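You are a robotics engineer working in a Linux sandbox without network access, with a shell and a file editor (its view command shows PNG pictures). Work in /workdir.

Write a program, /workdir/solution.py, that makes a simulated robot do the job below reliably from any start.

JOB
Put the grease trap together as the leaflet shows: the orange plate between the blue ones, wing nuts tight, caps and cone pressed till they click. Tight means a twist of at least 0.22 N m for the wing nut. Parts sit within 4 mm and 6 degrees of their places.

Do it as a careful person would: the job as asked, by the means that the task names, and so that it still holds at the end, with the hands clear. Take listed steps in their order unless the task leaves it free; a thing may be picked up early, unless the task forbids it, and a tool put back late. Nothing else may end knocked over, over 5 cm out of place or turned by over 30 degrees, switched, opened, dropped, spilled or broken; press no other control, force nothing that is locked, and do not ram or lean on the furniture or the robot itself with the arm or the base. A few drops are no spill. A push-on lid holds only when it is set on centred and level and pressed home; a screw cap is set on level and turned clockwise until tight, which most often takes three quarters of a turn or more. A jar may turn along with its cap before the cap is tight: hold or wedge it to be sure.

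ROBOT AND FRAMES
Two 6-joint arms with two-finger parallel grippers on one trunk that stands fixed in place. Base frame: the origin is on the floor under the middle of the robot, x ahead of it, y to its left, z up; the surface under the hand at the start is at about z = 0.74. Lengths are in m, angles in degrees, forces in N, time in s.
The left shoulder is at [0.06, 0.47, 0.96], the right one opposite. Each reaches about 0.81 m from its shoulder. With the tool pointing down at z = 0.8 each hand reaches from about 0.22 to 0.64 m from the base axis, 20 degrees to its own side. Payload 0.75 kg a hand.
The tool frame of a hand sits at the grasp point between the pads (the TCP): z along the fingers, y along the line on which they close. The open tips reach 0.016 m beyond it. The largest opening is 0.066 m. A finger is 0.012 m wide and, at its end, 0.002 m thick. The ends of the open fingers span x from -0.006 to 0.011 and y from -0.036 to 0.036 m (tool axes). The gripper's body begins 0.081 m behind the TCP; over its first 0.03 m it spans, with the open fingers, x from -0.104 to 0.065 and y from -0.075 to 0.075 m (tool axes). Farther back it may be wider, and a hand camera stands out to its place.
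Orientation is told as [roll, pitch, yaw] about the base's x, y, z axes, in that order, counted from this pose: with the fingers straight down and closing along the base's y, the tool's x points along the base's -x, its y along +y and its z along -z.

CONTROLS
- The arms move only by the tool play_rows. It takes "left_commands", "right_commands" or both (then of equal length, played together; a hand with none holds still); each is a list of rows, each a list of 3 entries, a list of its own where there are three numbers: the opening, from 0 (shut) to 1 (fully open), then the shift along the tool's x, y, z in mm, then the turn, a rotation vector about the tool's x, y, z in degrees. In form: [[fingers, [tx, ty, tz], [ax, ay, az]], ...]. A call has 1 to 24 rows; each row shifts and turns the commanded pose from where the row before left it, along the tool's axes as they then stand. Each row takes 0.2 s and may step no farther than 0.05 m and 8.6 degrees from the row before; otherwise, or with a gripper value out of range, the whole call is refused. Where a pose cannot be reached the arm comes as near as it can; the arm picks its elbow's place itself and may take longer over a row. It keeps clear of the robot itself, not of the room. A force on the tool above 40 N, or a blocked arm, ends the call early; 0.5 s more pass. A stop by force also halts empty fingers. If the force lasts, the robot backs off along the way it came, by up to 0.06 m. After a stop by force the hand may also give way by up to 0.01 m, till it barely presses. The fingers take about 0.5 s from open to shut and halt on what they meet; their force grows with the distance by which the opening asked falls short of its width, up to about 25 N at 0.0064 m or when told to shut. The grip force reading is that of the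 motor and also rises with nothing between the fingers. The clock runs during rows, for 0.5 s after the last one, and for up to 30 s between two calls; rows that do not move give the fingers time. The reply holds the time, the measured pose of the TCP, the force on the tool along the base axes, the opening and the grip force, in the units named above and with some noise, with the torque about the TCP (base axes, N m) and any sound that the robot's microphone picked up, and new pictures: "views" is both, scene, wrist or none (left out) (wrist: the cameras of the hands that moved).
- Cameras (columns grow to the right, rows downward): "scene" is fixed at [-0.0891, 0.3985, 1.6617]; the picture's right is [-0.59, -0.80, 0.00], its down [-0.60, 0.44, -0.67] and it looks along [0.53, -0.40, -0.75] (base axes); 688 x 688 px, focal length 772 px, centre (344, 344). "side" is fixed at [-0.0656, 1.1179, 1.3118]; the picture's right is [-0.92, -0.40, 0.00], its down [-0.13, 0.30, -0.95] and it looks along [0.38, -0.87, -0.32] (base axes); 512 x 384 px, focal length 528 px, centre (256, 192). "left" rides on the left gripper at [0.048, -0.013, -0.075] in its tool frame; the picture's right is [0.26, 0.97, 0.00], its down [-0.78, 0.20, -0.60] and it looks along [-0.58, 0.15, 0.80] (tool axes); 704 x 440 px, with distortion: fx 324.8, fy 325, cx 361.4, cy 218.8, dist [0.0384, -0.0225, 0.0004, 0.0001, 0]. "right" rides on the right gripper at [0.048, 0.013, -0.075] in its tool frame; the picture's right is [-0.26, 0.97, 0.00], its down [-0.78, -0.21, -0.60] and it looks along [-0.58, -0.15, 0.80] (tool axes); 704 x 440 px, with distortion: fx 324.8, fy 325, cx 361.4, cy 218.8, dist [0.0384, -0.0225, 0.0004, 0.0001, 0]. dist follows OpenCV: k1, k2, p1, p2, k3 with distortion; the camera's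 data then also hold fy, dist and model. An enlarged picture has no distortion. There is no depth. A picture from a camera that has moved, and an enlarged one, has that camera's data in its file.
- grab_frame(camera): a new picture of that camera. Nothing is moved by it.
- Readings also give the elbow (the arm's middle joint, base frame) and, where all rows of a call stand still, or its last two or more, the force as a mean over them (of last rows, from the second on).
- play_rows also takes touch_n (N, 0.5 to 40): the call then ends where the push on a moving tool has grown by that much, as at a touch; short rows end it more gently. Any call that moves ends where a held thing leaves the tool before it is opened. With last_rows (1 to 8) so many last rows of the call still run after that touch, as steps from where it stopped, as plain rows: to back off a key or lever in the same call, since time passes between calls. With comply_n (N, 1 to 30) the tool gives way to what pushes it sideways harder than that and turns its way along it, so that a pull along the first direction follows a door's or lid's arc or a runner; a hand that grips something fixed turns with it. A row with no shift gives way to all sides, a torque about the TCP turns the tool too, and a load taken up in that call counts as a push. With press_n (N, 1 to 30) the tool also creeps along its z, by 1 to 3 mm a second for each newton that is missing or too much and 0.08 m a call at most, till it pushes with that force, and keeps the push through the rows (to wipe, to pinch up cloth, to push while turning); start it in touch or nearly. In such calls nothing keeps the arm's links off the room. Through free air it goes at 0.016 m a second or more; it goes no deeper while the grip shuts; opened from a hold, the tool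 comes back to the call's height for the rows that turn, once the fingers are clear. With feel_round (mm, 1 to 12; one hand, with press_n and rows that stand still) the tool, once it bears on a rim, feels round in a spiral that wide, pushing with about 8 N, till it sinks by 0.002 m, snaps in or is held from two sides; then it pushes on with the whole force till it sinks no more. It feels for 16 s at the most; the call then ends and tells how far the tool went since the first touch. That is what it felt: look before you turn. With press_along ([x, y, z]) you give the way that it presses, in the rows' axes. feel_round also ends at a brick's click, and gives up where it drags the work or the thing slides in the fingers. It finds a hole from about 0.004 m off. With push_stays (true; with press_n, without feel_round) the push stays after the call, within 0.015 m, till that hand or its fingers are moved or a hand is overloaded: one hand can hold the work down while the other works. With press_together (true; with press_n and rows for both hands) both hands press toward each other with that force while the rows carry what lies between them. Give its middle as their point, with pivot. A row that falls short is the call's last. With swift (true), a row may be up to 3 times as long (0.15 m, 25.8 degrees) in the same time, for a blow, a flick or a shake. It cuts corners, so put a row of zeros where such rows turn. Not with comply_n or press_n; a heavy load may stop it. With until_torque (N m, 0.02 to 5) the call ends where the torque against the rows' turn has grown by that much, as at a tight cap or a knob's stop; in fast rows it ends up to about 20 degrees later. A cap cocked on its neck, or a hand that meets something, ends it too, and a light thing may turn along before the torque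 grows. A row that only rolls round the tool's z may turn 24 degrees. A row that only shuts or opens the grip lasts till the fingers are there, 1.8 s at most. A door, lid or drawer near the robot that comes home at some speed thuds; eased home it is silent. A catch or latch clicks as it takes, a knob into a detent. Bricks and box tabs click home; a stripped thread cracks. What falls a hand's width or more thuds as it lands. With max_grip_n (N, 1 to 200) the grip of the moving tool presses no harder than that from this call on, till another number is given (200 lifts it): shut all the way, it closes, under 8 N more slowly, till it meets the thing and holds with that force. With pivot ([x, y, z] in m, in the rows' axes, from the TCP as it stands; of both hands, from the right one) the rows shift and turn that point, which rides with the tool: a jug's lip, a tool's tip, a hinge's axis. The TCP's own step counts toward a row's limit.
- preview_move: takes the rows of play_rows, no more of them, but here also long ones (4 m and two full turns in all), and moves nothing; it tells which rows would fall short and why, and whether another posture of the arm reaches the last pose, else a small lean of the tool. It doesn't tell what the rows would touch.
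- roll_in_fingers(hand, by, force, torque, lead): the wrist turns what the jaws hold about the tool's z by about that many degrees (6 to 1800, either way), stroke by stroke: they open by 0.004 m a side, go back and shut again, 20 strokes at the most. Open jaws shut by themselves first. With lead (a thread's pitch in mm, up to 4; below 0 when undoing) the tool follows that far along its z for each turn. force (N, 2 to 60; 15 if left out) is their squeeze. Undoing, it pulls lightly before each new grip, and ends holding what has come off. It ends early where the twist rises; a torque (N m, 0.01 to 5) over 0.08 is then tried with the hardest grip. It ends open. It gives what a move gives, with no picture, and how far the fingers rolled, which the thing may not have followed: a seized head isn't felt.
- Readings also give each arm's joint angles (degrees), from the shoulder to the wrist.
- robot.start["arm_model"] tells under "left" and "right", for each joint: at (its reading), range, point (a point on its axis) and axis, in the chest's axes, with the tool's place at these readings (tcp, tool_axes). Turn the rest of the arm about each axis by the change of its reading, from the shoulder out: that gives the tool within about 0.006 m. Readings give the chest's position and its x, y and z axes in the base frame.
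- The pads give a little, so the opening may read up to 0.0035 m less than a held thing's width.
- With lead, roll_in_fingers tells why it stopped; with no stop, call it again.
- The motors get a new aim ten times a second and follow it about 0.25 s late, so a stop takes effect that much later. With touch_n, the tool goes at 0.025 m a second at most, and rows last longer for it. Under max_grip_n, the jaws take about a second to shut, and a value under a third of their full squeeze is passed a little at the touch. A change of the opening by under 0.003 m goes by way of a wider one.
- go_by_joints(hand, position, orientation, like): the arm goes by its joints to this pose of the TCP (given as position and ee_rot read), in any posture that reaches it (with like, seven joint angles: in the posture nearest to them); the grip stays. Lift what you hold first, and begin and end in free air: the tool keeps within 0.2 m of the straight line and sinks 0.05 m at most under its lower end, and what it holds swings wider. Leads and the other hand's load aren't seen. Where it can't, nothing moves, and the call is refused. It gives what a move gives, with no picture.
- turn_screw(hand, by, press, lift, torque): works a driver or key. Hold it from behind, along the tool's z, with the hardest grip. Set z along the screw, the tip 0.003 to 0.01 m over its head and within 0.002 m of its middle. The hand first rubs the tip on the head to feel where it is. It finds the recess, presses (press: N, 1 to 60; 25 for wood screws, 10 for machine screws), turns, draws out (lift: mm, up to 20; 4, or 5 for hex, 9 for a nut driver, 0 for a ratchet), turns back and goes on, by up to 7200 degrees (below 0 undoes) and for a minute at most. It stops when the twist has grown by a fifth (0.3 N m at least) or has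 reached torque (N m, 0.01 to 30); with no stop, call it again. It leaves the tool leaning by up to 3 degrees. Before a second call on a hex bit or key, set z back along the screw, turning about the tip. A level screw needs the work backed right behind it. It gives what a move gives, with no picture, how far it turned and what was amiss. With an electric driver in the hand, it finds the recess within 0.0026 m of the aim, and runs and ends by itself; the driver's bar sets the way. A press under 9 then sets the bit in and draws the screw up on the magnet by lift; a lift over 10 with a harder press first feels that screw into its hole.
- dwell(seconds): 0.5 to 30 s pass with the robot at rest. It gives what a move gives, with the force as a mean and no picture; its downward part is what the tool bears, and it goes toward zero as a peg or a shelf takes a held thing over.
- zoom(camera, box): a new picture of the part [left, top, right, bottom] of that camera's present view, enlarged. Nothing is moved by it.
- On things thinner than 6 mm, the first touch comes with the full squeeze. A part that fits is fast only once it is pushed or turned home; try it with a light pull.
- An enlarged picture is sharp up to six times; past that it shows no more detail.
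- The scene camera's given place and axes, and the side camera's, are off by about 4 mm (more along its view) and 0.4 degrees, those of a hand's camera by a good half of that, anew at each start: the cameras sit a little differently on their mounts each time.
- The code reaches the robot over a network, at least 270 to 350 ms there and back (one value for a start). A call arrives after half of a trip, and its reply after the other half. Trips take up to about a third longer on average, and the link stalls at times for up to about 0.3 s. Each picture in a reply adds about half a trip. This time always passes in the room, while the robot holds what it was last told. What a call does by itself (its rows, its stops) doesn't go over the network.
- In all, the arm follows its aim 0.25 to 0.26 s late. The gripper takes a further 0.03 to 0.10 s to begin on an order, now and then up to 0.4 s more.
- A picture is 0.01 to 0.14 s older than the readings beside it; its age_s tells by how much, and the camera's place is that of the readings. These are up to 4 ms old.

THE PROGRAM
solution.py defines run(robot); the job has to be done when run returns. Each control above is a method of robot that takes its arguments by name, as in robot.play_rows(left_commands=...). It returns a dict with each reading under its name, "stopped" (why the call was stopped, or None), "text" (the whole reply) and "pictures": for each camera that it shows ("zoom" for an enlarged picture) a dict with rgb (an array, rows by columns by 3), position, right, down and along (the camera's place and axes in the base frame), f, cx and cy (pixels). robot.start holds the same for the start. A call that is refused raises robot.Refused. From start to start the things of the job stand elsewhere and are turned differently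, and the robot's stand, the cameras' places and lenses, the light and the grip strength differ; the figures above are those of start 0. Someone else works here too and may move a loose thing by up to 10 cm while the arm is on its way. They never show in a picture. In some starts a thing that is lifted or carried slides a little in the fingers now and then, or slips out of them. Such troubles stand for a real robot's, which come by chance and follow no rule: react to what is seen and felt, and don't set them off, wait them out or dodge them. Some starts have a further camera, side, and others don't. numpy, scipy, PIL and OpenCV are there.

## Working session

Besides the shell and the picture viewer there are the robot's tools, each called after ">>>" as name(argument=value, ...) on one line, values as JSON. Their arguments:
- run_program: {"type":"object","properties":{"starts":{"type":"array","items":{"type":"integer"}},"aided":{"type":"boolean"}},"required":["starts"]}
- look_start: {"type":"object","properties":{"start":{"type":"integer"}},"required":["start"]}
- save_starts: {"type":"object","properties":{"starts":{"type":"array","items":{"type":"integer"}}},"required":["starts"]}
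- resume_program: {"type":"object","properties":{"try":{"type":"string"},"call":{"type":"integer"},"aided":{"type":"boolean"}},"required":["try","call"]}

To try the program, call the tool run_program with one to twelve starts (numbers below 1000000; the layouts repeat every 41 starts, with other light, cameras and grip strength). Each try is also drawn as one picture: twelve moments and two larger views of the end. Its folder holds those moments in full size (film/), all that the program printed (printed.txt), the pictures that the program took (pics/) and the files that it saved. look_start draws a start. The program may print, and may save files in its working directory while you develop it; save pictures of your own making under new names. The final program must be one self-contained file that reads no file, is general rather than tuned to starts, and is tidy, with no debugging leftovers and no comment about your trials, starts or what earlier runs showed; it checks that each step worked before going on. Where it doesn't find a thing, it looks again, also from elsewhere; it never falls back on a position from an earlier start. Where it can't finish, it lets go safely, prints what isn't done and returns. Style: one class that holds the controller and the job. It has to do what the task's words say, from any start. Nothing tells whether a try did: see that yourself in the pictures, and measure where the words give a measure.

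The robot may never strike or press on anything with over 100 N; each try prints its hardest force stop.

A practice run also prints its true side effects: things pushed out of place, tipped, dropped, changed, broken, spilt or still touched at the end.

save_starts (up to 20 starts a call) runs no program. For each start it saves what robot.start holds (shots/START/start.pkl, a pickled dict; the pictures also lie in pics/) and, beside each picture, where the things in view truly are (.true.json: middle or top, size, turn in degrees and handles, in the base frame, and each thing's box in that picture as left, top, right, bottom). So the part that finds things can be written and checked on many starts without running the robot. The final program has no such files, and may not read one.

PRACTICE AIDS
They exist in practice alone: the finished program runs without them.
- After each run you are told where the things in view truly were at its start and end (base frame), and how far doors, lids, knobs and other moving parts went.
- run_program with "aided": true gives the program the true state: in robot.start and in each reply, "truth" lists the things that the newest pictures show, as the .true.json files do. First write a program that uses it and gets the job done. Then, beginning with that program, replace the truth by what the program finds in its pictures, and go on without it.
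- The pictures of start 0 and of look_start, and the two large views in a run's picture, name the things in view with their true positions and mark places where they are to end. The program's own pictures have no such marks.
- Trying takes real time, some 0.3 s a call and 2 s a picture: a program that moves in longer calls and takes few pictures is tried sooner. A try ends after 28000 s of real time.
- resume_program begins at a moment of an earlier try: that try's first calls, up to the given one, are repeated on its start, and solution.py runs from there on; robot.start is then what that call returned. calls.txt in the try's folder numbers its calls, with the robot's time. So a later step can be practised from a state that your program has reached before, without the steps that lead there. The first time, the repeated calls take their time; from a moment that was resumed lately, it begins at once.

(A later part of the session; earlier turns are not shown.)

```bash
cd /workdir && cat runs/033_start20/log.txt | cut -c1-260 | head -230
```

```text
[1 t0 r3]    left       ok  m0.69 n574 s2 step [ 1.49 -1.14 -3.73] [-0.11  0.05 -0.11] 
[1 t0 r3] picture v001_left.jpg
[2 t0 r5]    right      ok  m0.74 n501 s2 step [ 2.66  0.57 -1.28] [-0.09  0.06  0.21] 
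[2 t0 r5] picture v002_right.jpg
[2 t0 r6] TAKE vent right tilt 0 cost 1.3
[5 t12 r14]  drive l 24 to [0.25 0.54 0.96] miss [-1.15 -1.5  -2.51] [-0.4  1.   0.1] F [5.6 1.9 0.8] op 65.9 {'rest': 2}
[7 t16 r17]  drive r  9 to [ 0.33 -0.12  0.99] miss [ -1.4    1.19 -11.51] [-1.   1.1 -0.2] F [ 9.3 10.9  2.1] op 66.0 {'rest': 2}
[8 t16 r19] picture v003_right.jpg
[8 t16 r19]    tank       ok  m0.77 n385 s0 step [-1.35  4.98  1.94] [0.48 0.2  1.18] | est-true [ 0.08 -0.09  0.5 ] yaw 0 lean 0.0/0
[8 t16 r20]    lid        ok  m0.68 n417 s3 step [ 1.79 -1.36 -0.11] [-0.2  -0.16  0.24] | est-true [ 0.16 -0.54  0.16] yaw 0 lean 0.0/0
[9 t21 r22]  drive r  9 to [ 0.38 -0.14  0.81] miss [ 0.22 -1.89 -0.94] [-0.2  0.  -0.2] F [1.8 1.5 4.2] op 66.0 {'rest': 2}
[10 t21 r24] picture v004_right.jpg
[10 t21 r24]    tank       ok  m0.95 n72 s3 step [-1.35  2.3  -0.9 ] [-0.02  0.11 -0.01] | est-true [-0.34  0.41  0.61] yaw 0 lean 0.0/0
[10 t21 r25]    lid        ok  m0.90 n197 s0 step [ 0.31  0.11 -0.13] [0.01 0.04 0.1 ] | est-true [ 0.6  -0.54  0.13] yaw 0 lean 0.0/0
[10 t21 r25]    vent       ok  m0.86 n167 s5 step [-0.83 -0.97 -0.13] [-0.13  0.38  0.14] | est-true [-0.67 -0.64 -0.35] yaw 0 lean 0.0/0
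[10 t21 r25]    cone       ok  m0.89 n228 s3 step [-1.01  0.17  0.25] [-0.04 -0.35  0.25] | est-true [-0.6   0.17  0.07] yaw 0 lean 0.0/0
[11 t24 r27]  drive r  3 to [ 0.38 -0.14  0.78] miss [-0.82 -1.61 -0.29] [-0.2  0.   0.3] F [ 0.  -0.6  3.7] op 50.1 
[12 t26 r28]  drive r  3 to [ 0.38 -0.14  0.76] miss [-0.63 -0.93 -1.09] [-0.2  0.2  0.3] F [-4.9 -4.9  4.6] op 50.1 
[13 t27 r29]  drive r  1 to [ 0.38 -0.14  0.76] miss [-0.23  0.77 -0.49] [ 0.  -0.  -0.2] F [ 2.5  2.9 -4.6] op 50.1 
[14 t28 r30]  opening 0 [34.2]
[15 t31 r32]  drive r  5 to [ 0.38 -0.14  0.79] miss [ 1.17  1.77 -0.27] [-0.1  0.1  0. ] F [-1.   0.3 -6. ] op 33.8 {'rest': 2}
[16 t31 r34] picture v005_right.jpg
[16 t31 r34]    tank       BAD m0.98 n26 s0 step [-0.09 -0.05 -0.21] [ 0.01  0.03 -0.02] | est-true [0.39 0.39 0.69] yaw 0 lean 0.0/0
[16 t31 r35]    lid        ok  m0.90 n204 s1 step [ 0.12  0.23 -0.34] [-0.15  0.07  0.03] | est-true [ 0.75 -0.27  0.08] yaw 0 lean 0.0/0
[16 t31 r35]    vent       ok  m0.90 n129 s1 step [-0.09 -0.11 -0.27] [-0.49  1.03  0.14] | est-true [-0.13  0.15 -0.7 ] yaw -0 lean 1.3/0
[17 t37 r41]  drive r 19 to [ 0.59 -0.32  0.79] miss [-0.7  -0.78 -0.18] [-0.   0.3  0.2] F [ 0.5 -0.4  3.5] op 33.8 {'rest': 2}
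[18 t37 r43] picture v006_right.jpg
[18 t37 r44]    lid        ok  m0.86 n94 s3 step [-2.98 -1.25 -1.09] [-0.2  -0.27  0.12] | est-true [-0.09 -0.13  0.08] yaw -0 lean 0.0/0
[18 t37 r44]    vent       ok  m0.58 n129 s1 step [-0.12 -0.03  0.03] [-0.07  0.4  -0.08] | est-true [ 0.27  0.41 -1.67] yaw -0 lean 0.9/1
[19 t40 r48]  drive r  1 to [ 0.59 -0.32  0.79] miss [ 0.8   0.18 -0.57] [ 0.2  0.1 -0.1] F [17.   4.8 -3.6] op 33.8 
[20 t40 r50] picture v007_scene.jpg
[20 t40 r50]    lid        ok  m0.84 n273 s1 step [ 3.2  -4.71  0.77] [-0.36 -0.27 -0.1 ] | est-true [-0.43 -0.03  0.08] yaw -0 lean 0.0/0
[21 t40 r53] picture v008_right.jpg
[21 t40 r54]    lid        ok  m0.86 n68 s0 step [-0.1  -0.12  0.06] [ 0.03  0.05 -0.05] | est-true [-0.42 -0.04  0.08] yaw -0 lean 0.0/0
[21 t40 r54]    vent       ok  m0.59 n126 s1 step [ 0.1  -0.04 -0.22] [-0.05 -0.09 -0.13] | est-true [ 0.39 -0.44 -1.32] yaw -0 lean 0.1/2
[22 t44 r57]  drive r  1 to [ 0.59 -0.32  0.78] miss [0.92 0.22 1.31] [-0.  -0.3  0.1] F [1.9 1.4 1.1] op 33.8 
[23 t45 r60]  drive r  1 to [ 0.59 -0.32  0.78] miss [0.19 0.32 0.51] [-0.  -0.3  0.1] F [3.5 0.7 2.7] op 33.8 
[24 t47 r61]  drive r  1 to [ 0.59 -0.32  0.78] miss [-0.63  0.33  0.4 ] [-0.1  0.  -0. ] F [-5.2 -1.9  2.1] op 33.8 
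[25 t48 r63]  drive r  1 to [ 0.59 -0.32  0.78] miss [-0.04  0.92  1.1 ] [ 0.1 -0.2 -0. ] F [-1.1 -0.5  2.5] op 33.8 {'free': False}
[26 t49 r65]  drive r  1 to [ 0.59 -0.32  0.77] miss [0.14 1.22 1.4 ] [ 0.2 -0.3 -0. ] F [0.4 0.4 3.8] op 33.8 {'free': False}
[27 t50 r67]  drive r  1 to [ 0.59 -0.32  0.77] miss [-0.08  1.02  1.  ] [ 0.1 -0.2 -0. ] F [-1.  -0.3  3.2] op 33.8 {'free': False}
[28 t52 r69]  drive r  1 to [ 0.59 -0.32  0.77] miss [-0.61  0.43 -0.31] [ 0.  -0.1 -0. ] F [-0.1  0.1  2.8] op 33.8 {'free': False}
[29 t53 r71]  drive r  1 to [ 0.59 -0.32  0.77] miss [-0.12  0.52  1.49] [ 0.1 -0.2 -0. ] F [-0.7 -0.5  2.6] op 33.8 {'free': False}
[30 t54 r73]  drive r  1 to [ 0.59 -0.32  0.76] miss [0.27 0.72 2.09] [ 0.2 -0.3 -0. ] F [4.7 1.5 4.4] op 33.8 {'free': False}
[30 t54 r73] lowered to -0.9
[31 t54 r75] TRUE set on vent ([0.586, -0.323, 0.755], 2, [0.746, 0.765]) rel [-0.05  0.64 -1.  ] host ([0.489, -0.31, 0.756], -8.0, 0) clicks 0 0
[32 t56 r77]  drive r  1 to [ 0.59 -0.32  0.77] miss [-0.6 -0.3 -0.4] [ 0.  -0.1 -0. ] F [15.6  3.1  0.5] op 33.8 {'free': False}
[33 t58 r79]  opening 43.6 [43.9]
[34 t58 r81] TRUE released vent ([0.586, -0.324, 0.755], 0, [0.746, 0.764]) rel [-0.05 -0.36 -1.  ] host ([0.489, -0.31, 0.756], -8.0, 0) clicks 0 0
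[35 t60 r82] CHECKPOINT released vent
[36 t62 r83]  drive r  1 to [ 0.59 -0.32  0.76] miss [-0.2  0.1  0. ] [-0.   0.  -0.1] F [ 8.3  1.9 -1.2] op 43.9 {'rest': 2}
[37 t63 r85]  opening 0 [34.5]
[38 t63 r87] TRUE regripped vent ([0.586, -0.323, 0.755], 0, [0.746, 0.764]) rel [-0.05  0.64 -1.  ] host ([0.489, -0.31, 0.756], -8.0, 0) clicks 0 0
[38 t63 r87] PUSH radial
[39 t65 r89]  drive r  1 to [ 0.59 -0.32  0.76] miss [-1.59 -0.5   1.6 ] [-0.   0.1 -0.1] F [-13.9  -4.6   8.2] op 34.5 {'free': False, 'rest': 2}
[40 t67 r91]  drive r  1 to [ 0.59 -0.32  0.76] miss [-1.19 -0.3   3.09] [-0.   0.1  0.2] F [-10.5  -3.4   8.1] op 34.5 {'free': False, 'rest': 2}
[41 t68 r94]  drive r  1 to [ 0.59 -0.32  0.76] miss [-0.69 -0.6   4.2 ] [0.1 0.  0.3] F [-13.1  -3.8   9.5] op 34.5 {'free': False, 'rest': 2}
[42 t70 r96]  drive r  1 to [ 0.59 -0.32  0.76] miss [-0.19 -0.1   5.5 ] [ 0.1 -0.1  0.3] F [-12.3  -3.7  11.3] op 34.5 {'free': False, 'rest': 2}
[43 t71 r98]  drive r  1 to [ 0.59 -0.32  0.76] miss [2.4  0.8  7.29] [ 0.3 -0.5  0.2] F [-4.7 -1.2 11.2] op 34.5 {'free': False, 'rest': 2}
[44 t73 r101]   !! play_rows None {'heard': 'snap'}
[44 t73 r101]  drive r  1 to [ 0.59 -0.32  0.76] miss [2.09 0.9  7.79] [ 0.2 -0.6  0.3] F [ 2.6  1.  13.1] op 34.5 {'free': False, 'rest': 2}
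[44 t73 r101] SNAP at depth 9.0
[45 t73 r103] TRUE pushed vent ([0.591, -0.322, 0.754], 0, [0.745, 0.763]) rel [-0.27 -1.06 -2.  ] host ([0.494, -0.309, 0.756], -7.0, 0) clicks 1 0
[46 t75 r105]  drive r  1 to [ 0.59 -0.32  0.76] miss [-0.   0.1  0.1] [ 0.  -0.1 -0. ] F [ 0.1 -1.   0.4] op 34.5 {'free': False}
[47 t76 r107]  drive r  1 to [ 0.59 -0.32  0.77] miss [-0.6 -0.5 -1.9] [-0.1  0.3 -0. ] F [10.   3.4 -6.4] op 34.5 {'free': False, 'rest': 2}
[48 t78 r109]  drive r  1 to [ 0.59 -0.32  0.77] miss [-2.31 -0.59 -3.71] [-0.2  0.5 -0.2] F [15.2  4.3 -6.4] op 34.5 {'free': False, 'rest': 2}
[49 t79 r111]  drive r  1 to [ 0.59 -0.32  0.77] miss [-1.81 -0.09 -3.21] [-0.   0.3  0. ] F [14.3  4.2 -7.6] op 34.5 {'free': False, 'rest': 2}
[50 t80 r113]  drive r  1 to [ 0.59 -0.32  0.77] miss [-1.5  -0.28 -4.21] [-0.   0.2  0.1] F [13.9  4.  -8. ] op 34.5 {'free': False, 'rest': 2}
[51 t82 r115]  drive r  1 to [ 0.59 -0.32  0.77] miss [-1.5   0.02 -4.81] [-0.   0.2  0.1] F [ 8.7  2.6 -7.7] op 34.5 {'free': False, 'rest': 2}
[52 t83 r117]  drive r  1 to [ 0.59 -0.32  0.78] miss [-0.8   0.43 -3.82] [ 0.  -0.1  0.2] F [13.4  3.4 -8.3] op 34.5 {'free': False, 'rest': 2}
[53 t85 r119]  drive r  1 to [ 0.59 -0.32  0.78] miss [-0.6   0.13 -2.32] [ 0.  -0.2  0.3] F [13.1  4.4 -7.1] op 34.5 {'free': False, 'rest': 2}
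[54 t86 r121]  drive r  1 to [ 0.59 -0.32  0.78] miss [-1.7  -0.06 -3.93] [-0.   0.1  0.3] F [ 7.   1.7 -7.1] op 34.3 {'free': False, 'rest': 2}
[55 t88 r123]  drive r  1 to [ 0.59 -0.32  0.78] miss [-2.19 -0.16 -4.33] [-0.   0.2  0.4] F [ 5.6  1.8 -8.2] op 34.3 {'free': False, 'rest': 2}
[56 t89 r125]  drive r  1 to [ 0.59 -0.32  0.78] miss [-2.29 -0.05 -5.23] [-0.   0.3  0.4] F [ 7.4  2.  -8.7] op 34.3 {'free': False, 'rest': 2}
[57 t89 r127] TRUE pulled vent ([0.588, -0.322, 0.769], 3, [0.759, 0.779]) rel [-0.05 -0.36  3.  ] host ([0.491, -0.308, 0.766], -8.0, 3) clicks 1 0
[57 t89 r127] NO POP
[58 t91 r129]  drive r  1 to [ 0.59 -0.32  0.76] miss [-0.59  0.24  0.46] [ 0.  -0.3  0.1] F [3.1 0.5 1.2] op 34.2 {'free': False}
[59 t92 r131]  drive r  1 to [ 0.59 -0.32  0.76] miss [-0.2 -0.1 -0.5] [-0.  0. -0.] F [14.8  3.9  0.5] op 34.2 {'free': False}
[60 t95 r133]  opening 43.6 [43.2]
[61 t97 r135]  drive r  5 to [ 0.59 -0.32  0.79] miss [-2.47 -0.74 -3.44] [-0.2  0.5 -0.1] F [ 0.1 -0.8 -5.9] op 43.2 
[62 t99 r136]  drive r  3 to [ 0.59 -0.32  0.81] miss [0.79 0.53 1.61] [ 0.  -0.2  0.3] F [ 6.2  2.3 -4.3] op 66.1 {'rest': 2}
[63 t99 r138] picture v009_right.jpg
[63 t99 r138]    lid        ok  m0.80 n71 s10 step [2.16 0.41 0.77] [ 0.22 -0.44 -0.3 ] | est-true [-4.29 -3.09  0.1 ] yaw -0 lean 0.0/0
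[63 t99 r139]    vent       ok  m0.61 n162 s2 step [ 2.03  2.29 -2.06] [-0.09  3.78 -0.69] | est-true [-2.34 -0.87 -2.47] yaw -6 lean 3.7/0
[64 t99 r141] TRUE withdrawn vent ([0.59, -0.321, 0.754], 0, [0.745, 0.763]) rel [-0.05 -0.36 -2.  ] host ([0.493, -0.307, 0.756], -8.0, 0) clicks 1 0
[65 t102 r142]  opening 0 [0.0]
[66 t104 r144]  drive r  4 to [ 0.59 -0.32  0.78] miss [-2.37  0.84 -1.61] [0.  0.2 0.2] F [-1.8 -0.4  3.1] op 0.0 
[67 t105 r145]  drive r  1 to [ 0.59 -0.32  0.78] miss [-1.77 -0.06 -3.1 ] [ 0.   0.4 -0. ] F [-2.9 -0.2  1.2] op 0.0 
[68 t107 r146]  drive r  1 to [ 0.59 -0.32  0.78] miss [-0.85 -0.06 -0.4 ] [-0.1  0.2 -0.1] F [-1.4  0.4 -6. ] op 0.0 
[69 t108 r148]  drive r  1 to [ 0.59 -0.32  0.78] miss [1.45 0.54 1.11] [ 0.1 -0.2 -0.1] F [-0.4 -0.4  3.6] op 0.0 {'free': False}
[70 t109 r149]  drive r  1 to [ 0.59 -0.32  0.78] miss [1.35 0.53 2.41] [ 0.1 -0.3 -0.1] F [3.1 1.  4.5] op 0.0 {'free': False}
[71 t110 r150]  drive r  1 to [ 0.59 -0.32  0.77] miss [1.45 0.53 3.81] [ 0.1 -0.3 -0.1] F [6.4 2.  9.2] op 0.0 {'free': False}
[71 t110 r150] POKE from 0.8
[72 t112 r152]  drive r  1 to [ 0.59 -0.32  0.78] miss [ 0.  -0.   1.5] [0.1 0.  0. ] F [0.4 1.1 6.3] op 0.0 {'free': False, 'rest': 2}
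[73 t113 r153]  drive r  1 to [ 0.59 -0.32  0.78] miss [ 0.1 -0.   3.1] [0.1 0.  0. ] F [-1.4 -1.3  6.9] op 0.0 {'free': False, 'rest': 2}
[74 t115 r155]  drive r  1 to [ 0.59 -0.32  0.77] miss [1.1 0.2 4.6] [-0.  -0.4 -0. ] F [6.4 2.3 8. ] op 0.0 {'free': False, 'rest': 2}
[75 t116 r158]  drive r  1 to [ 0.59 -0.32  0.77] miss [1.5  0.59 6.3 ] [ 0.1 -0.6 -0.1] F [-1.8  0.3  8.1] op 0.0 {'free': False, 'rest': 2}
[76 t118 r159]  drive r  1 to [ 0.59 -0.32  0.77] miss [3.21 1.19 7.6 ] [ 0.2 -0.8 -0.1] F [-14.3  -4.4   8.4] op 0.0 {'free': False, 'rest': 2}
[77 t119 r161]  drive r  1 to [ 0.59 -0.32  0.77] miss [3.31 1.19 9.1 ] [ 0.2 -0.8 -0.1] F [-2.  -0.8 10.3] op 0.0 {'free': False, 'rest': 2}
[78 t121 r162]  drive r  1 to [ 0.59 -0.32  0.77] miss [ 3.41  1.19 10.5 ] [ 0.2 -0.9 -0.1] F [ 3.6  1.8 12.7] op 0.0 {'free': False, 'rest': 2}
[79 t122 r164]  drive r  1 to [ 0.59 -0.32  0.77] miss [ 3.4   1.19 11.9 ] [ 0.2 -0.9 -0.1] F [ 1.   0.2 14.9] op 0.0 {'free': False, 'rest': 2}
[79 t122 r164] NO SNAP
[80 t124 r166]  drive r  2 to [ 0.59 -0.32  0.8 ] miss [1.9  1.26 2.75] [ 0.2 -0.7 -0.4] F [ 9.1  2.2 -5.5] op 0.0 
[81 t125 r168]  opening 66.0 [65.9]
[82 t127 r169]  drive r  2 to [ 0.59 -0.32  0.81] miss [-1.52  0.09 -0.12] [0.1 0.  0. ] F [ 8.2  3.1 -5.4] op 65.9 
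[83 t127 r170] picture v010_right.jpg
[83 t127 r171]    lid        ok  m0.82 n73 s10 step [ 2.08 -0.27  0.97] [-0.04 -0.41  0.02] | est-true [-7.17 -4.13  0.12] yaw -0 lean 0.0/0
[83 t127 r171]    vent       ok  m0.72 n132 s11 step [ 1.88  1.73 -1.04] [-0.03  0.19 -0.08] | est-true [-4.76 -1.42 -2.74] yaw -6 lean 3.9/0
[84 t127 r173] TRUE poked vent ([0.593, -0.32, 0.754], 0, [0.745, 0.763]) rel [-0.05 -0.36 -2.  ] host ([0.496, -0.306, 0.756], -8.0, 0) clicks 1 0
[84 t127 r174] TAKE cone right tilt 0 cost 0.0
[85 t135 r179]  drive r 22 to [ 0.46 -0.1   0.85] miss [ 1.49 -0.14  1.71] [-0.  -0.1 -0. ] F [-10.4  -9.6  -0.1] op 65.9 {'rest': 2}
[86 t135 r181] picture v011_right.jpg
[86 t135 r181]    tank       ok  m0.75 n203 s3 step [-1.55 -0.71 -0.68] [0.14 0.32 0.02] | est-true [0.67 0.01 0.7 ] yaw -0 lean 0.0/0
[86 t135 r181]    lid        BAD m0.11 n218 s2 step [ 0.14  0.12 -0.88] [0.19 0.1  0.08] | est-true [-7.   -4.19  0.13] yaw -0 lean 0.0/0
[86 t135 r182]    cone       ok  m0.85 n325 s2 step [ 0.52  0.52 -0.05] [-0.11 -0.05 -0.03] | est-true [-0.26  0.48  0.01] yaw 0 lean 0.0/0
[86 t135 r182]    cap        ok  m0.74 n85 s0 step [ 0.17 -0.15 -0.14] [-0.02 -0.02 -0.15] | est-true [ 0.11 -0.11  0.25] yaw -0 lean 0.0/0
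[87 t138 r185]  drive r  4 to [ 0.46 -0.1   0.82] miss [-0.04 -0.3   1.49] [-0.   0.   0.2] F [2.  0.9 4.3] op 65.9 
[88 t140 r187]  drive r  4 to [ 0.46 -0.1   0.79] miss [ 0.57  0.7  -1.8 ] [-0.2  0.1  0.3] F [2.  2.1 3.3] op 65.9 
[89 t141 r188]  drive r  1 to [ 0.46 -0.1   0.79] miss [ 0.55 -1.5  -1.2 ] [-0.  -0.1 -0. ] F [10.8 10.4 -4.2] op 65.9 
[90 t143 r189]  drive r  1 to [ 0.46 -0.1   0.79] miss [ 1.05 -1.    0.59] [ 0.  -0.2 -0.1] F [-5.5 -6.6 -0.2] op 65.9 
[91 t144 r190]  drive r  1 to [ 0.46 -0.1   0.79] miss [ 0.86 -0.7   1.29] [-0.   0.  -0.1] F [-7.7 -7.7  1.9] op 65.9 
[92 t145 r191]  drive r  1 to [ 0.46 -0.1   0.79] miss [0.56 0.1  1.09] [ 0.1 -0.  -0.1] F [4.3 4.1 1.5] op 65.9 
[93 t147 r193]  opening 0 [49.4]
[94 t149 r195]  drive r  4 to [ 0.46 -0.1   0.82] miss [-0.66  0.63 -3.27] [-0.3  0.3  0.1] F [ 1.3 -0.2 -5.3] op 49.4 {'rest': 2}
[95 t149 r197] picture v012_right.jpg
[95 t149 r197]    tank       ok  m0.92 n34 s1 step [-0.68  0.51  0.12] [0.12 0.08 0.25] | est-true [ 0.46 -0.11  0.76] yaw -0 lean 0.0/0
[95 t149 r198]    lid        BAD m0.04 n193 s0 step [-0.27 -0.03  0.13] [-0.02  0.01 -0.04] | est-true [-7.08 -4.18  0.11] yaw -0 lean 0.0/0
[95 t149 r198]    cone       ok  m0.75 n362 s0 step [-0.53 -0.15  0.05] [-0.11  0.13  0.08] | est-true [-0.04  0.29  0.29] yaw 0 lean 0.5/0
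[96 t156 r209]  drive r 17 to [ 0.4  -0.3   0.82] miss [0.01 1.17 4.82] [ 0.4 -0.7  0.1] F [2.4 0.6 3.7] op 49.4 {'rest': 2}
[97 t156 r211] picture v013_right.jpg
[97 t156 r212]    lid        ok  m0.65 n313 s3 step [ 5.95  4.57 -0.49] [-0.11 -0.06 -0.31] | est-true [-1.47  0.29  0.09] yaw -0 lean 0.0/0
[97 t156 r213]    cone       ok  m0.79 n362 s0 step [ 0.02 -0.06 -0.03] [-0.12  0.02  0.08] | est-true [-2.07  0.01  0.21] yaw 0 lean 0.7/1
[98 t160 r217]  drive r  2 to [ 0.41 -0.29  0.82] miss [-1.6  -0.51 -1.19] [-0.1  0.  -0.1] F [-7.2 -4.7  0.7] op 49.4 
[99 t160 r219] picture v014_scene.jpg
[99 t160 r220]    lid        ok  m0.82 n367 s3 step [ 1.51 -0.57  1.45] [ 0.08  0.01 -0.01] | est-true [0.45 0.07 0.11] yaw -0 lean 0.0/0
[99 t160 r220]    cone       ok  m0.54 n97 s2 step [0.64 0.13 0.35] [-0.12  0.06  0.05] | est-true [ 0.43  0.33 -0.47] yaw 1 lean 0.2/0
[100 t160 r223] picture v015_right.jpg
[100 t160 r223]    tank       BAD m0.70 n29 s6 step [ 0.47 -0.76 -1.6 ] [-0.11  0.14  0.1 ] | est-true [ 0.55 -0.09  0.76] yaw -0 lean 0.1/0
[100 t160 r224]    lid        ok  m0.64 n349 s1 step [ 0.22  0.3  -0.02] [-0.06 -0.02 -0.02] | est-true [0.68 0.21 0.11] yaw -0 lean 0.0/0
[100 t160 r224]    cone       ok  m0.76 n358 s1 step [-0.17 -0.04  0.02] [0.01 0.11 0.04] | est-true [-0.1   1.    0.11] yaw 0 lean 0.2/0
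[101 t164 r227]  drive r  1 to [ 0.41 -0.29  0.82] miss [-0.5   0.14  0.6 ] [-0.1  0.  -0. ] F [-3.2 -1.5  3. ] op 49.4 
[102 t165 r228]  drive r  1 to [ 0.41 -0.29  0.81] miss [-0.01  0.54  1.1 ] [-0.1  0.  -0. ] F [-2.6 -1.5  3.3] op 49.4 
[103 t166 r231]  drive r  1 to [ 0.41 -0.29  0.81] miss [1.17 1.64 0.5 ] [ 0.4 -0.2  0.1] F [0.2 1.6 2.9] op 49.4 
[104 t168 r232]  drive r  1 to [ 0.41 -0.29  0.81] miss [1.37 0.85 0.3 ] [ 0.3 -0.2  0.2] F [ 3.6  1.8 -1.4] op 49.4 
[105 t169 r234]  drive r  1 to [ 0.41 -0.29  0.81] miss [ 0.95 -0.85  0.2 ] [-0.2 -0.1  0.1] F [ 6.6  2.4 -3.4] op 49.4 
[106 t170 r235]  drive r  1 to [ 0.41 -0.29  0.81] miss [ 0.55 -0.24 -0.09] [ 0. -0. -0.] F [ 6.   1.4 -1.9] op 49.4 
[107 t172 r237]  drive r  1 to [ 0.41 -0.29  0.81] miss [-0.96 -0.22 -1.29] [-0.2  0.4 -0. ] F [0.5 1.2 3. ] op 49.4 {'free': False}
[108 t173 r238]  drive r  1 to [ 0.41 -0.29  0.81] miss [-0.77 -0.02 -0.98] [-0.1  0.3 -0. ] F [1.6 0.  3. ] op 49.4 {'free': False}
[109 t174 r240]  drive r  1 to [ 0.41 -0.29  0.8 ] miss [-0.67 -0.02  0.12] [-0.2  0.4 -0. ] F [2.2 0.9 3.8] op 49.4 {'free': False}
[110 t175 r242]  drive r  1 to [ 0.41 -0.29  0.8 ] miss [-0.58 -0.11  0.03] [-0.2  0.4 -0. ] F [ 2.1 -0.1  2.8] op 49.4 {'free': False}
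[111 t177 r243]  drive r  1 to [ 0.41 -0.29  0.8 ] miss [-0.58 -0.4   1.03] [-0.1  0.3 -0. ] F [2.1 0.7 3.3] op 49.4 {'free': False}
[112 t178 r245]  drive r  1 to [ 0.41 -0.29  0.79] miss [-0.59 -0.1   0.64] [-0.1  0.2 -0. ] F [ 0.2 -0.1  6.2] op 49.4 {'free': False}
[113 t179 r247]   !! play_rows None {'heard': 'snap'}
[113 t179 r247]  drive r  1 to [ 0.41 -0.29  0.79] miss [-0.19  0.    2.54] [-0.1  0.2 -0. ] F [-1.4 -1.3 11.8] op 49.4 {'free': False}
[113 t179 r247] lowered to -0.5
[114 t179 r248] TRUE set on cone ([0.404, -0.293, 0.773], 0, [0.745, 0.801]) rel [-0.    0.07 17.  ] host ([0.496, -0.306, 0.756], -8.0, 0) clicks 2 0
[115 t181 r250]  drive r  1 to [ 0.41 -0.29  0.79] miss [-0.  -0.   0.1] [-0.  0.  0.] F [ 1.7  0.7 -0.4] op 49.4 {'free': False}
[116 t182 r251]  opening 60.0 [60.4]
[117 t182 r253] TRUE released cone ([0.404, -0.293, 0.773], 0, [0.745, 0.801]) rel [-0.    0.07 17.  ] host ([0.496, -0.306, 0.756], -8.0, 0) clicks 2 0
[118 t184 r254] CHECKPOINT released cone
[119 t185 r256]  drive r  1 to [ 0.41 -0.29  0.79] miss [-0.1  0.   0. ] [-0.   0.1  0. ] F [ 0.2  1.3 -1. ] op 60.4 {'rest': 2}
[120 t187 r258]  opening 0 [49.4]
[121 t187 r260] TRUE regripped cone ([0.404, -0.293, 0.773], 0, [0.745, 0.801]) rel [-0.    0.07 17.  ] host ([0.496, -0.306, 0.756], -8.0, 0) clicks 2 0
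[121 t187 r260] PUSH radial
[122 t189 r262]  drive r  1 to [ 0.41 -0.29  0.79] miss [-0.38 -0.18  1.58] [-0.1  0.1 -0.1] F [-8.9 -5.4  8.3] op 49.4 {'free': False, 'rest': 2}
[123 t191 r265]  drive r  1 to [ 0.41 -0.29  0.79] miss [-0.18 -0.18  2.98] [-0.   0.1 -0.1] F [-5.2 -3.3 13.1] op 49.3 {'free': False, 'rest': 2}
[124 t192 r267]  drive r  1 to [ 0.41 -0.29  0.79] miss [0.21 0.01 4.48] [ 0.  -0.1 -0.1] F [-8.  -3.8 16.7] op 49.4 {'free': False, 'rest': 2}
[125 t194 r270]  drive r  1 to [ 0.41 -0.29  0.79] miss [0.31 0.11 5.98] [ 0.  -0.1 -0.1] F [-8.7 -3.6 18.8] op 49.4 {'free': False, 'rest': 2}
[126 t195 r272]  drive r  1 to [ 0.41 -0.29  0.79] miss [0.41 0.11 7.48] [ 0.  -0.1 -0.1] F [-8.2 -4.4 20.5] op 49.4 {'free': False, 'rest': 2}
[127 t197 r275]  drive r  1 to [ 0.41 -0.29  0.79] miss [0.71 0.31 8.88] [ 0.1 -0.2 -0.1] F [-8.2 -4.7 24.5] op 49.4 {'free': False, 'rest': 2}
[128 t198 r278]  drive r  1 to [ 0.41 -0.29  0.78] miss [1.41 0.71 9.87] [ 0.1 -0.4 -0.1] F [-6.2 -3.  25.1] op 49.4 {'free': False, 'rest': 2}
[129 t200 r281]  drive r  1 to [ 0.41 -0.29  0.78] miss [ 1.61  0.91 11.17] [ 0.2 -0.5 -0.1] F [-7.8 -4.5 25.6] op 49.4 {'free': False, 'rest': 2}
[129 t200 r281] NO SNAP
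[130 t200 r283] TRUE pushed cone ([0.409, -0.29, 0.773], 0, [0.745, 0.801]) rel [-0.    1.07 17.  ] host ([0.501, -0.304, 0.756], -8.0, 0) clicks 2 0
[131 t201 r285]  drive r  1 to [ 0.41 -0.29  0.79] miss [-0.1  0.1  0.2] [-0.  0.  0.] F [ 4.4  2.7 -0.5] op 49.4 {'free': False}
[132 t203 r287]  drive r  1 to [ 0.41 -0.29  0.79] miss [0.77 0.6  1.59] [ 0.1 -0.3  0. ] F [ 8.5  4.7 -3.1] op 49.4 {'free': False}
[133 t204 r289]  drive r  1 to [ 0.41 -0.29  0.79] miss [-0.1 -0.1  0. ] [ 0. -0. -0.] F [ 2.9  1.5 -1.4] op 49.4 {'free': False}
[134 t206 r291]  opening 60.0 [60.3]
[135 t206 r293] TRUE released cone ([0.405, -0.292, 0.773], 0, [0.745, 0.801]) rel [-0.    0.07 17.  ] host ([0.497, -0.305, 0.756], -8.0, 0) clicks 2 0
[136 t208 r294]  drive r  1 to [ 0.41 -0.29  0.79] miss [ 0.27  0.31 -0.51] [ 0.  -0.1  0. ] F [-0.3  0.5 -2.8] op 60.3 {'rest': 2}
[137 t209 r297]  opening 0 [49.2]
[138 t209 r299] TRUE regripped cone ([0.405, -0.293, 0.773], 0, [0.745, 0.801]) rel [-0.    0.07 16.  ] host ([0.497, -0.306, 0.757], -8.0, 0) clicks 2 0
[138 t209 r299] PUSH tangential
[139 t211 r301]  drive r  1 to [ 0.4  -0.28  0.79] miss [ 1.08 -2.05  1.39] [-0.1 -0.1 -0.8] F [ 2.8 -0.5  5.8] op 49.2 {'free': False, 'rest': 2}
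[140 t213 r303]  drive r  1 to [ 0.4  -0.28  0.79] miss [ 1.08 -2.15  2.89] [-0.1 -0.1 -0.6] F [ 0.4 -0.9  8. ] op 49.2 {'free': False, 'rest': 2}
[141 t214 r306]  drive r  1 to [ 0.4  -0.28  0.79] miss [ 1.18 -2.15  4.29] [-0.  -0.2 -0.6] F [-1.3 -2.2 13.4] op 49.2 {'free': False, 'rest': 2}
[142 t216 r308]  drive r  1 to [ 0.4  -0.28  0.79] miss [ 1.18 -2.15  5.79] [-0.  -0.2 -0.6] F [-3.9 -4.8 12.5] op 49.2 {'free': False, 'rest': 2}
[143 t217 r310]  drive r  1 to [ 0.4  -0.28  0.79] miss [ 1.28 -2.06  7.29] [-0.  -0.2 -0.6] F [-4.7 -4.5 17.7] op 49.2 {'free': False, 'rest': 2}
[144 t218 r313]  drive r  1 to [ 0.4  -0.28  0.79] miss [ 1.58 -1.86  8.69] [ 0.  -0.3 -0.6] F [-5.6 -5.2 22.2] op 49.2 {'free': False, 'rest': 2}
[145 t220 r316]  drive r  1 to [ 0.4  -0.28  0.78] miss [ 1.68 -1.46  9.59] [ 0.  -0.4 -0.6] F [-6.  -4.8 24.9] op 49.3 {'free': False, 'rest': 2}
[146 t221 r318]  drive r  1 to [ 0.4  -0.28  0.78] miss [ 1.78 -1.46 10.59] [ 0.  -0.4 -0.6] F [-9.2 -5.9 23.5] op 49.3 {'free': False, 'rest': 2}
[146 t221 r318] NO SNAP
[147 t221 r320] TRUE pushed cone ([0.401, -0.283, 0.773], 0, [0.745, 0.801]) rel [-0.24  0.47 17.  ] host ([0.493, -0.298, 0.756], -9.0, 0) clicks 2 0
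[148 t223 r323]  drive r  1 to [ 0.4  -0.28  0.79] miss [-1.   -0.59  0.  ] [-0.2  0.3  0.1] F [-1.9 -0.9 -0.4] op 49.2 {'free': False}
[149 t224 r325]  drive r  1 to [ 0.41 -0.29  0.79] miss [-1.73  1.55  0.48] [-0.2  0.2  0.8] F [-6.  -2.1  0.9] op 49.2 {'free': False}
[150 t226 r327]  drive r  1 to [ 0.41 -0.29  0.79] miss [-1.2  -0.79 -0.19] [-0.2  0.3  0.1] F [-3.2 -1.8 -0.7] op 49.2 {'free': False}
[151 t227 r328]  opening 60.0 [59.9]
[152 t227 r330] TRUE released cone ([0.402, -0.292, 0.773], 0, [0.745, 0.801]) rel [-0.   -0.93 17.  ] host ([0.494, -0.304, 0.756], -8.0, 0) clicks 2 0
[153 t229 r331]  drive r  1 to [ 0.41 -0.29  0.79] miss [-1.65 -0.64 -1.12] [-0.4  0.5  0.3] F [ 5.2  2.9 -3.7] op 59.9 {'rest': 2}
[154 t230 r333]  opening 0 [49.3]
[155 t230 r335] TRUE regripped cone ([0.403, -0.293, 0.773], 0, [0.745, 0.801]) rel [ 0.21  0.68 16.  ] host ([0.495, -0.305, 0.757], -7.0, 0) clicks 2 0
[155 t230 r335] PUSH none
[156 t232 r338]  drive r  1 to [ 0.41 -0.29  0.79] miss [0.89 0.5  1.49] [ 0.1 -0.3 -0.2] F [-5.6 -0.8  2.1] op 49.3 {'free': False, 'rest': 2}
[157 t234 r340]  drive r  1 to [ 0.41 -0.29  0.79] miss [0.89 0.5  2.89] [ 0.1 -0.2 -0.2] F [0.1 0.8 5.7] op 49.3 {'free': False, 'rest': 2}
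[158 t235 r343]  drive r  1 to [ 0.41 -0.29  0.79] miss [1.09 0.5  4.19] [ 0.2 -0.2 -0.1] F [-2.9 -1.3 14.3] op 49.3 {'free': False, 'rest': 2}
[159 t237 r345]  drive r  1 to [ 0.41 -0.29  0.79] miss [1.19 0.49 5.69] [ 0.2 -0.2 -0.1] F [-3.9 -1.2 15. ] op 49.3 {'free': False, 'rest': 2}
[160 t238 r347]  drive r  1 to [ 0.41 -0.29  0.79] miss [1.39 0.59 7.09] [ 0.3 -0.3 -0.1] F [-5.2 -2.  20.4] op 49.3 {'free': False, 'rest': 2}
[161 t240 r349]  drive r  1 to [ 0.41 -0.29  0.78] miss [2.09 0.99 8.19] [ 0.4 -0.6  0. ] F [-3.7 -0.7 22. ] op 49.3 {'free': False, 'rest': 2}
[162 t241 r352]  drive r  1 to [ 0.41 -0.29  0.78] miss [2.69 1.49 9.39] [ 0.5 -0.8  0. ] F [-4.  -1.2 22.1] op 49.3 {'free': False, 'rest': 2}
[163 t242 r354]  drive r  1 to [ 0.41 -0.29  0.78] miss [ 2.69  1.59 10.79] [ 0.5 -0.8  0. ] F [-3.8 -2.1 22.1] op 49.3 {'free': False, 'rest': 2}
[163 t242 r354] NO SNAP
[164 t242 r357] TRUE pushed cone ([0.405, -0.292, 0.773], 0, [0.745, 0.801]) rel [-0.   -0.93 17.  ] host ([0.497, -0.304, 0.756], -8.0, 0) clicks 2 0
[165 t244 r359]  drive r  1 to [ 0.41 -0.29  0.79] miss [-0.2  0.   0.2] [-0. -0.  0.] F [-1.6 -0.9  0. ] op 49.3 {'free': False}
[166 t246 r362]  drive r  1 to [ 0.41 -0.29  0.79] miss [ 0.   0.1 -0. ] [-0.  0.  0.] F [-1.8 -1.3 -0.4] op 49.3 {'free': False}
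[167 t247 r363]  opening 60.0 [60.5]
[168 t247 r365] TRUE released cone ([0.405, -0.292, 0.773], 0, [0.745, 0.801]) rel [-1.   -0.93 17.  ] host ([0.498, -0.304, 0.756], -8.0, 0) clicks 2 0
[169 t249 r367]  drive r  1 to [ 0.41 -0.29  0.79] miss [0.2 0.1 0.2] [-0.  0.  0.] F [-2.2 -0.4 -1.8] op 60.5 {'free': False}
[170 t250 r368]  opening 60.0 [60.5]
[171 t252 r369]  drive r  7 to [ 0.41 -0.29  0.82] miss [ 0.02 -0.19 -0.34] [-0.1 -0.   0.1] F [ 0.5 -0.2 -6.7] op 60.5 
[172 t254 r371]  drive r  3 to [ 0.41 -0.29  0.85] miss [-0.7  -0.68  0.27] [-0.1 -0.  -0.2] F [-0.3 -0.3 -6.4] op 66.0 {'rest': 2}
[173 t254 r373] picture v016_right.jpg
[173 t254 r373]    tank       ok  m0.67 n35 s4 step [ 0.04 -0.86 -1.9 ] [-0.28 -0.01  0.24] | est-true [ 0.56 -0.04  0.73] yaw 0 lean 0.1/0
[173 t254 r373]    lid        ok  m0.61 n264 s27 step [0.35 2.68 0.27] [ 0.19 -0.07  0.39] | est-true [-2.04 -0.6   0.51] yaw -0 lean 0.0/0
[173 t254 r374]    cone       ok  m0.85 n330 s3 step [ 0.19 -0.05  0.87] [-0.01  0.03  0.03] | est-true [-0.85  0.55  0.52] yaw 75 lean 0.1/0
[174 t254 r377] TRUE withdrawn cone ([0.405, -0.292, 0.773], 0, [0.745, 0.801]) rel [-1.   -0.93 17.  ] host ([0.498, -0.304, 0.756], -8.0, 0) clicks 2 0
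```

```bash
cd /workdir && grep -E "DROP|FOUND|RIGHTING|SETBACK|Traceback|Error|no plan|TRUE" runs/033_start19/log.txt | cut -c1-260
```

```text
[20 t42 r48] DROP cone height 0.035 speed 0.1 -> (array([-3., 18., 22.]), 75, [0.721, 0.804], -15.0)
[29 t69 r85] FOUND cone [ 0.5  -0.62  0.76] 74 ([0.502, -0.622, 0.762], 75)
[53 t120 r146] TRUE set down cone ([0.483, -0.64, 0.768], 0, [0.74, 0.796]) rel [-181.84 -175.76   12.  ] host ([0.572, -0.461, 0.756], 178.0, 0) clicks 0 0
[53 t120 r146] FOUND cone [ 0.48 -0.64  0.77] 0 ([0.483, -0.64, 0.768], 0)
[66 t147 r176] DROP cone height 0.06 speed 0.2 -> (array([-38., -41.,  22.]), 75, [0.721, 0.804], -144.0)
[73 t176 r217] FOUND cone [ 0.47 -0.68  0.76] 75 ([0.467, -0.681, 0.762], 75)
[97 t231 r288] TRUE set down cone ([0.486, -0.661, 0.768], 0, [0.74, 0.796]) rel [-178.84 -196.76   12.  ] host ([0.572, -0.461, 0.756], 178.0, 0) clicks 0 0
[97 t231 r288] FOUND cone [ 0.49 -0.66  0.77] 0 ([0.486, -0.661, 0.768], 0)
[113 t265 r328] DROP cone height 0.11 speed 0.2 -> (array([-1.,  5., 22.]), 75, [0.73, 0.795], -100.0)
[121 t293 r375] FOUND cone [ 0.51 -0.64  0.76] 75 ([0.504, -0.635, 0.762], 75)
[143 t346 r455] TRUE set down cone ([0.525, -0.64, 0.768], 0, [0.74, 0.796]) rel [-139.84 -175.76   12.  ] host ([0.572, -0.461, 0.756], 178.0, 0) clicks 0 0
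[143 t346 r455] FOUND cone [ 0.53 -0.64  0.77] 0 ([0.525, -0.64, 0.768], 0)
[179 t433 r565] DROP cap height 0.035 speed 0.1 -> (array([-1., 10.,  8.]), 0, [0.74, 0.757], -75.0)
[192 t457 r595] DROP cap height 0.06 speed 0.2 -> (array([-3., -9.,  8.]), 0, [0.74, 0.757], -75.0)
[203 t477 r619] DROP cap height 0.11 speed 0.2 -> (array([38., -1.,  8.]), 0, [0.74, 0.757], -76.0)
[237 t548 r714] DROP nut out height 0.035 speed 0.1 -> (array([-2., -0., 12.]), 0, [0.74, 0.764], 163.0)
[248 t569 r742] DROP nut out height 0.06 speed 0.2 -> (array([ 0.,  4., 12.]), 0, [0.74, 0.764], 165.0)
[259 t590 r769] DROP nut out height 0.11 speed 0.2 -> (array([-3., -2., 12.]), 0, [0.74, 0.764], 165.0)
[295 t667 r869] DROP basket height 0.035 speed 0.1 -> (array([ 5., -3., 34.]), 0, [0.74, 0.808], -178.0)
[310 t694 r902] DROP basket height 0.06 speed 0.2 -> (array([ 3.,  5., 34.]), 0, [0.74, 0.808], 178.0)
[321 t714 r932] DROP basket height 0.11 speed 0.2 -> (array([34., -6., 34.]), 0, [0.74, 0.808], 166.0)
[358 t792 r1042] DROP pipe height 0.035 speed 0.1 -> (array([-46., -32.,  18.]), 87, [0.733, 0.783], -53.0)
[366 t813 r1074] FOUND pipe [ 0.46 -0.67  0.76] 87 ([0.459, -0.672, 0.758], 87)
[391 t859 r1139] TRUE set down pipe ([0.484, -0.642, 0.782], 0, [0.74, 0.825]) rel None host None clicks 0 0
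[391 t859 r1139] FOUND pipe [ 0.48 -0.64  0.78] 0 ([0.484, -0.642, 0.782], 0)
[403 t888 r1175] DROP pipe height 0.06 speed 0.2 -> (array([45., 13., 18.]), 87, [0.729, 0.787], -59.0)
[411 t909 r1206] FOUND pipe [ 0.55 -0.63  0.76] 87 ([0.55, -0.627, 0.758], 87)
[430 t942 r1252] TRUE set down pipe ([0.505, -0.635, 0.758], 87, [0.729, 0.787]) rel None host None clicks 0 0
[437 t964 r1288] FOUND pipe [ 0.51 -0.64  0.76] 87 ([0.505, -0.635, 0.758], 87)
[460 t1017 r1365] TRUE set down pipe ([0.466, -0.641, 0.782], 0, [0.74, 0.825]) rel None host None clicks 0 0
[460 t1017 r1365] FOUND pipe [ 0.47 -0.64  0.78] 0 ([0.466, -0.641, 0.782], 0)
[471 t1043 r1402] DROP pipe height 0.11 speed 0.2 -> (array([ 94., -32.,  18.]), 87, [0.732, 0.784], -113.0)
[479 t1065 r1439] FOUND pipe [ 0.6  -0.67  0.76] 87 ([0.599, -0.672, 0.758], 87)
[500 t1105 r1505] TRUE set down pipe ([0.546, -0.642, 0.758], 87, [0.732, 0.785]) rel None host None clicks 0 0
[508 t1132 r1550] FOUND pipe [ 0.55 -0.64  0.76] 87 ([0.546, -0.642, 0.758], 87)
[533 t1191 r1647] TRUE set down pipe ([0.547, -0.64, 0.782], 0, [0.74, 0.825]) rel None host None clicks 0 0
[533 t1191 r1647] FOUND pipe [ 0.55 -0.64  0.78] 0 ([0.547, -0.64, 0.782], 0)
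```

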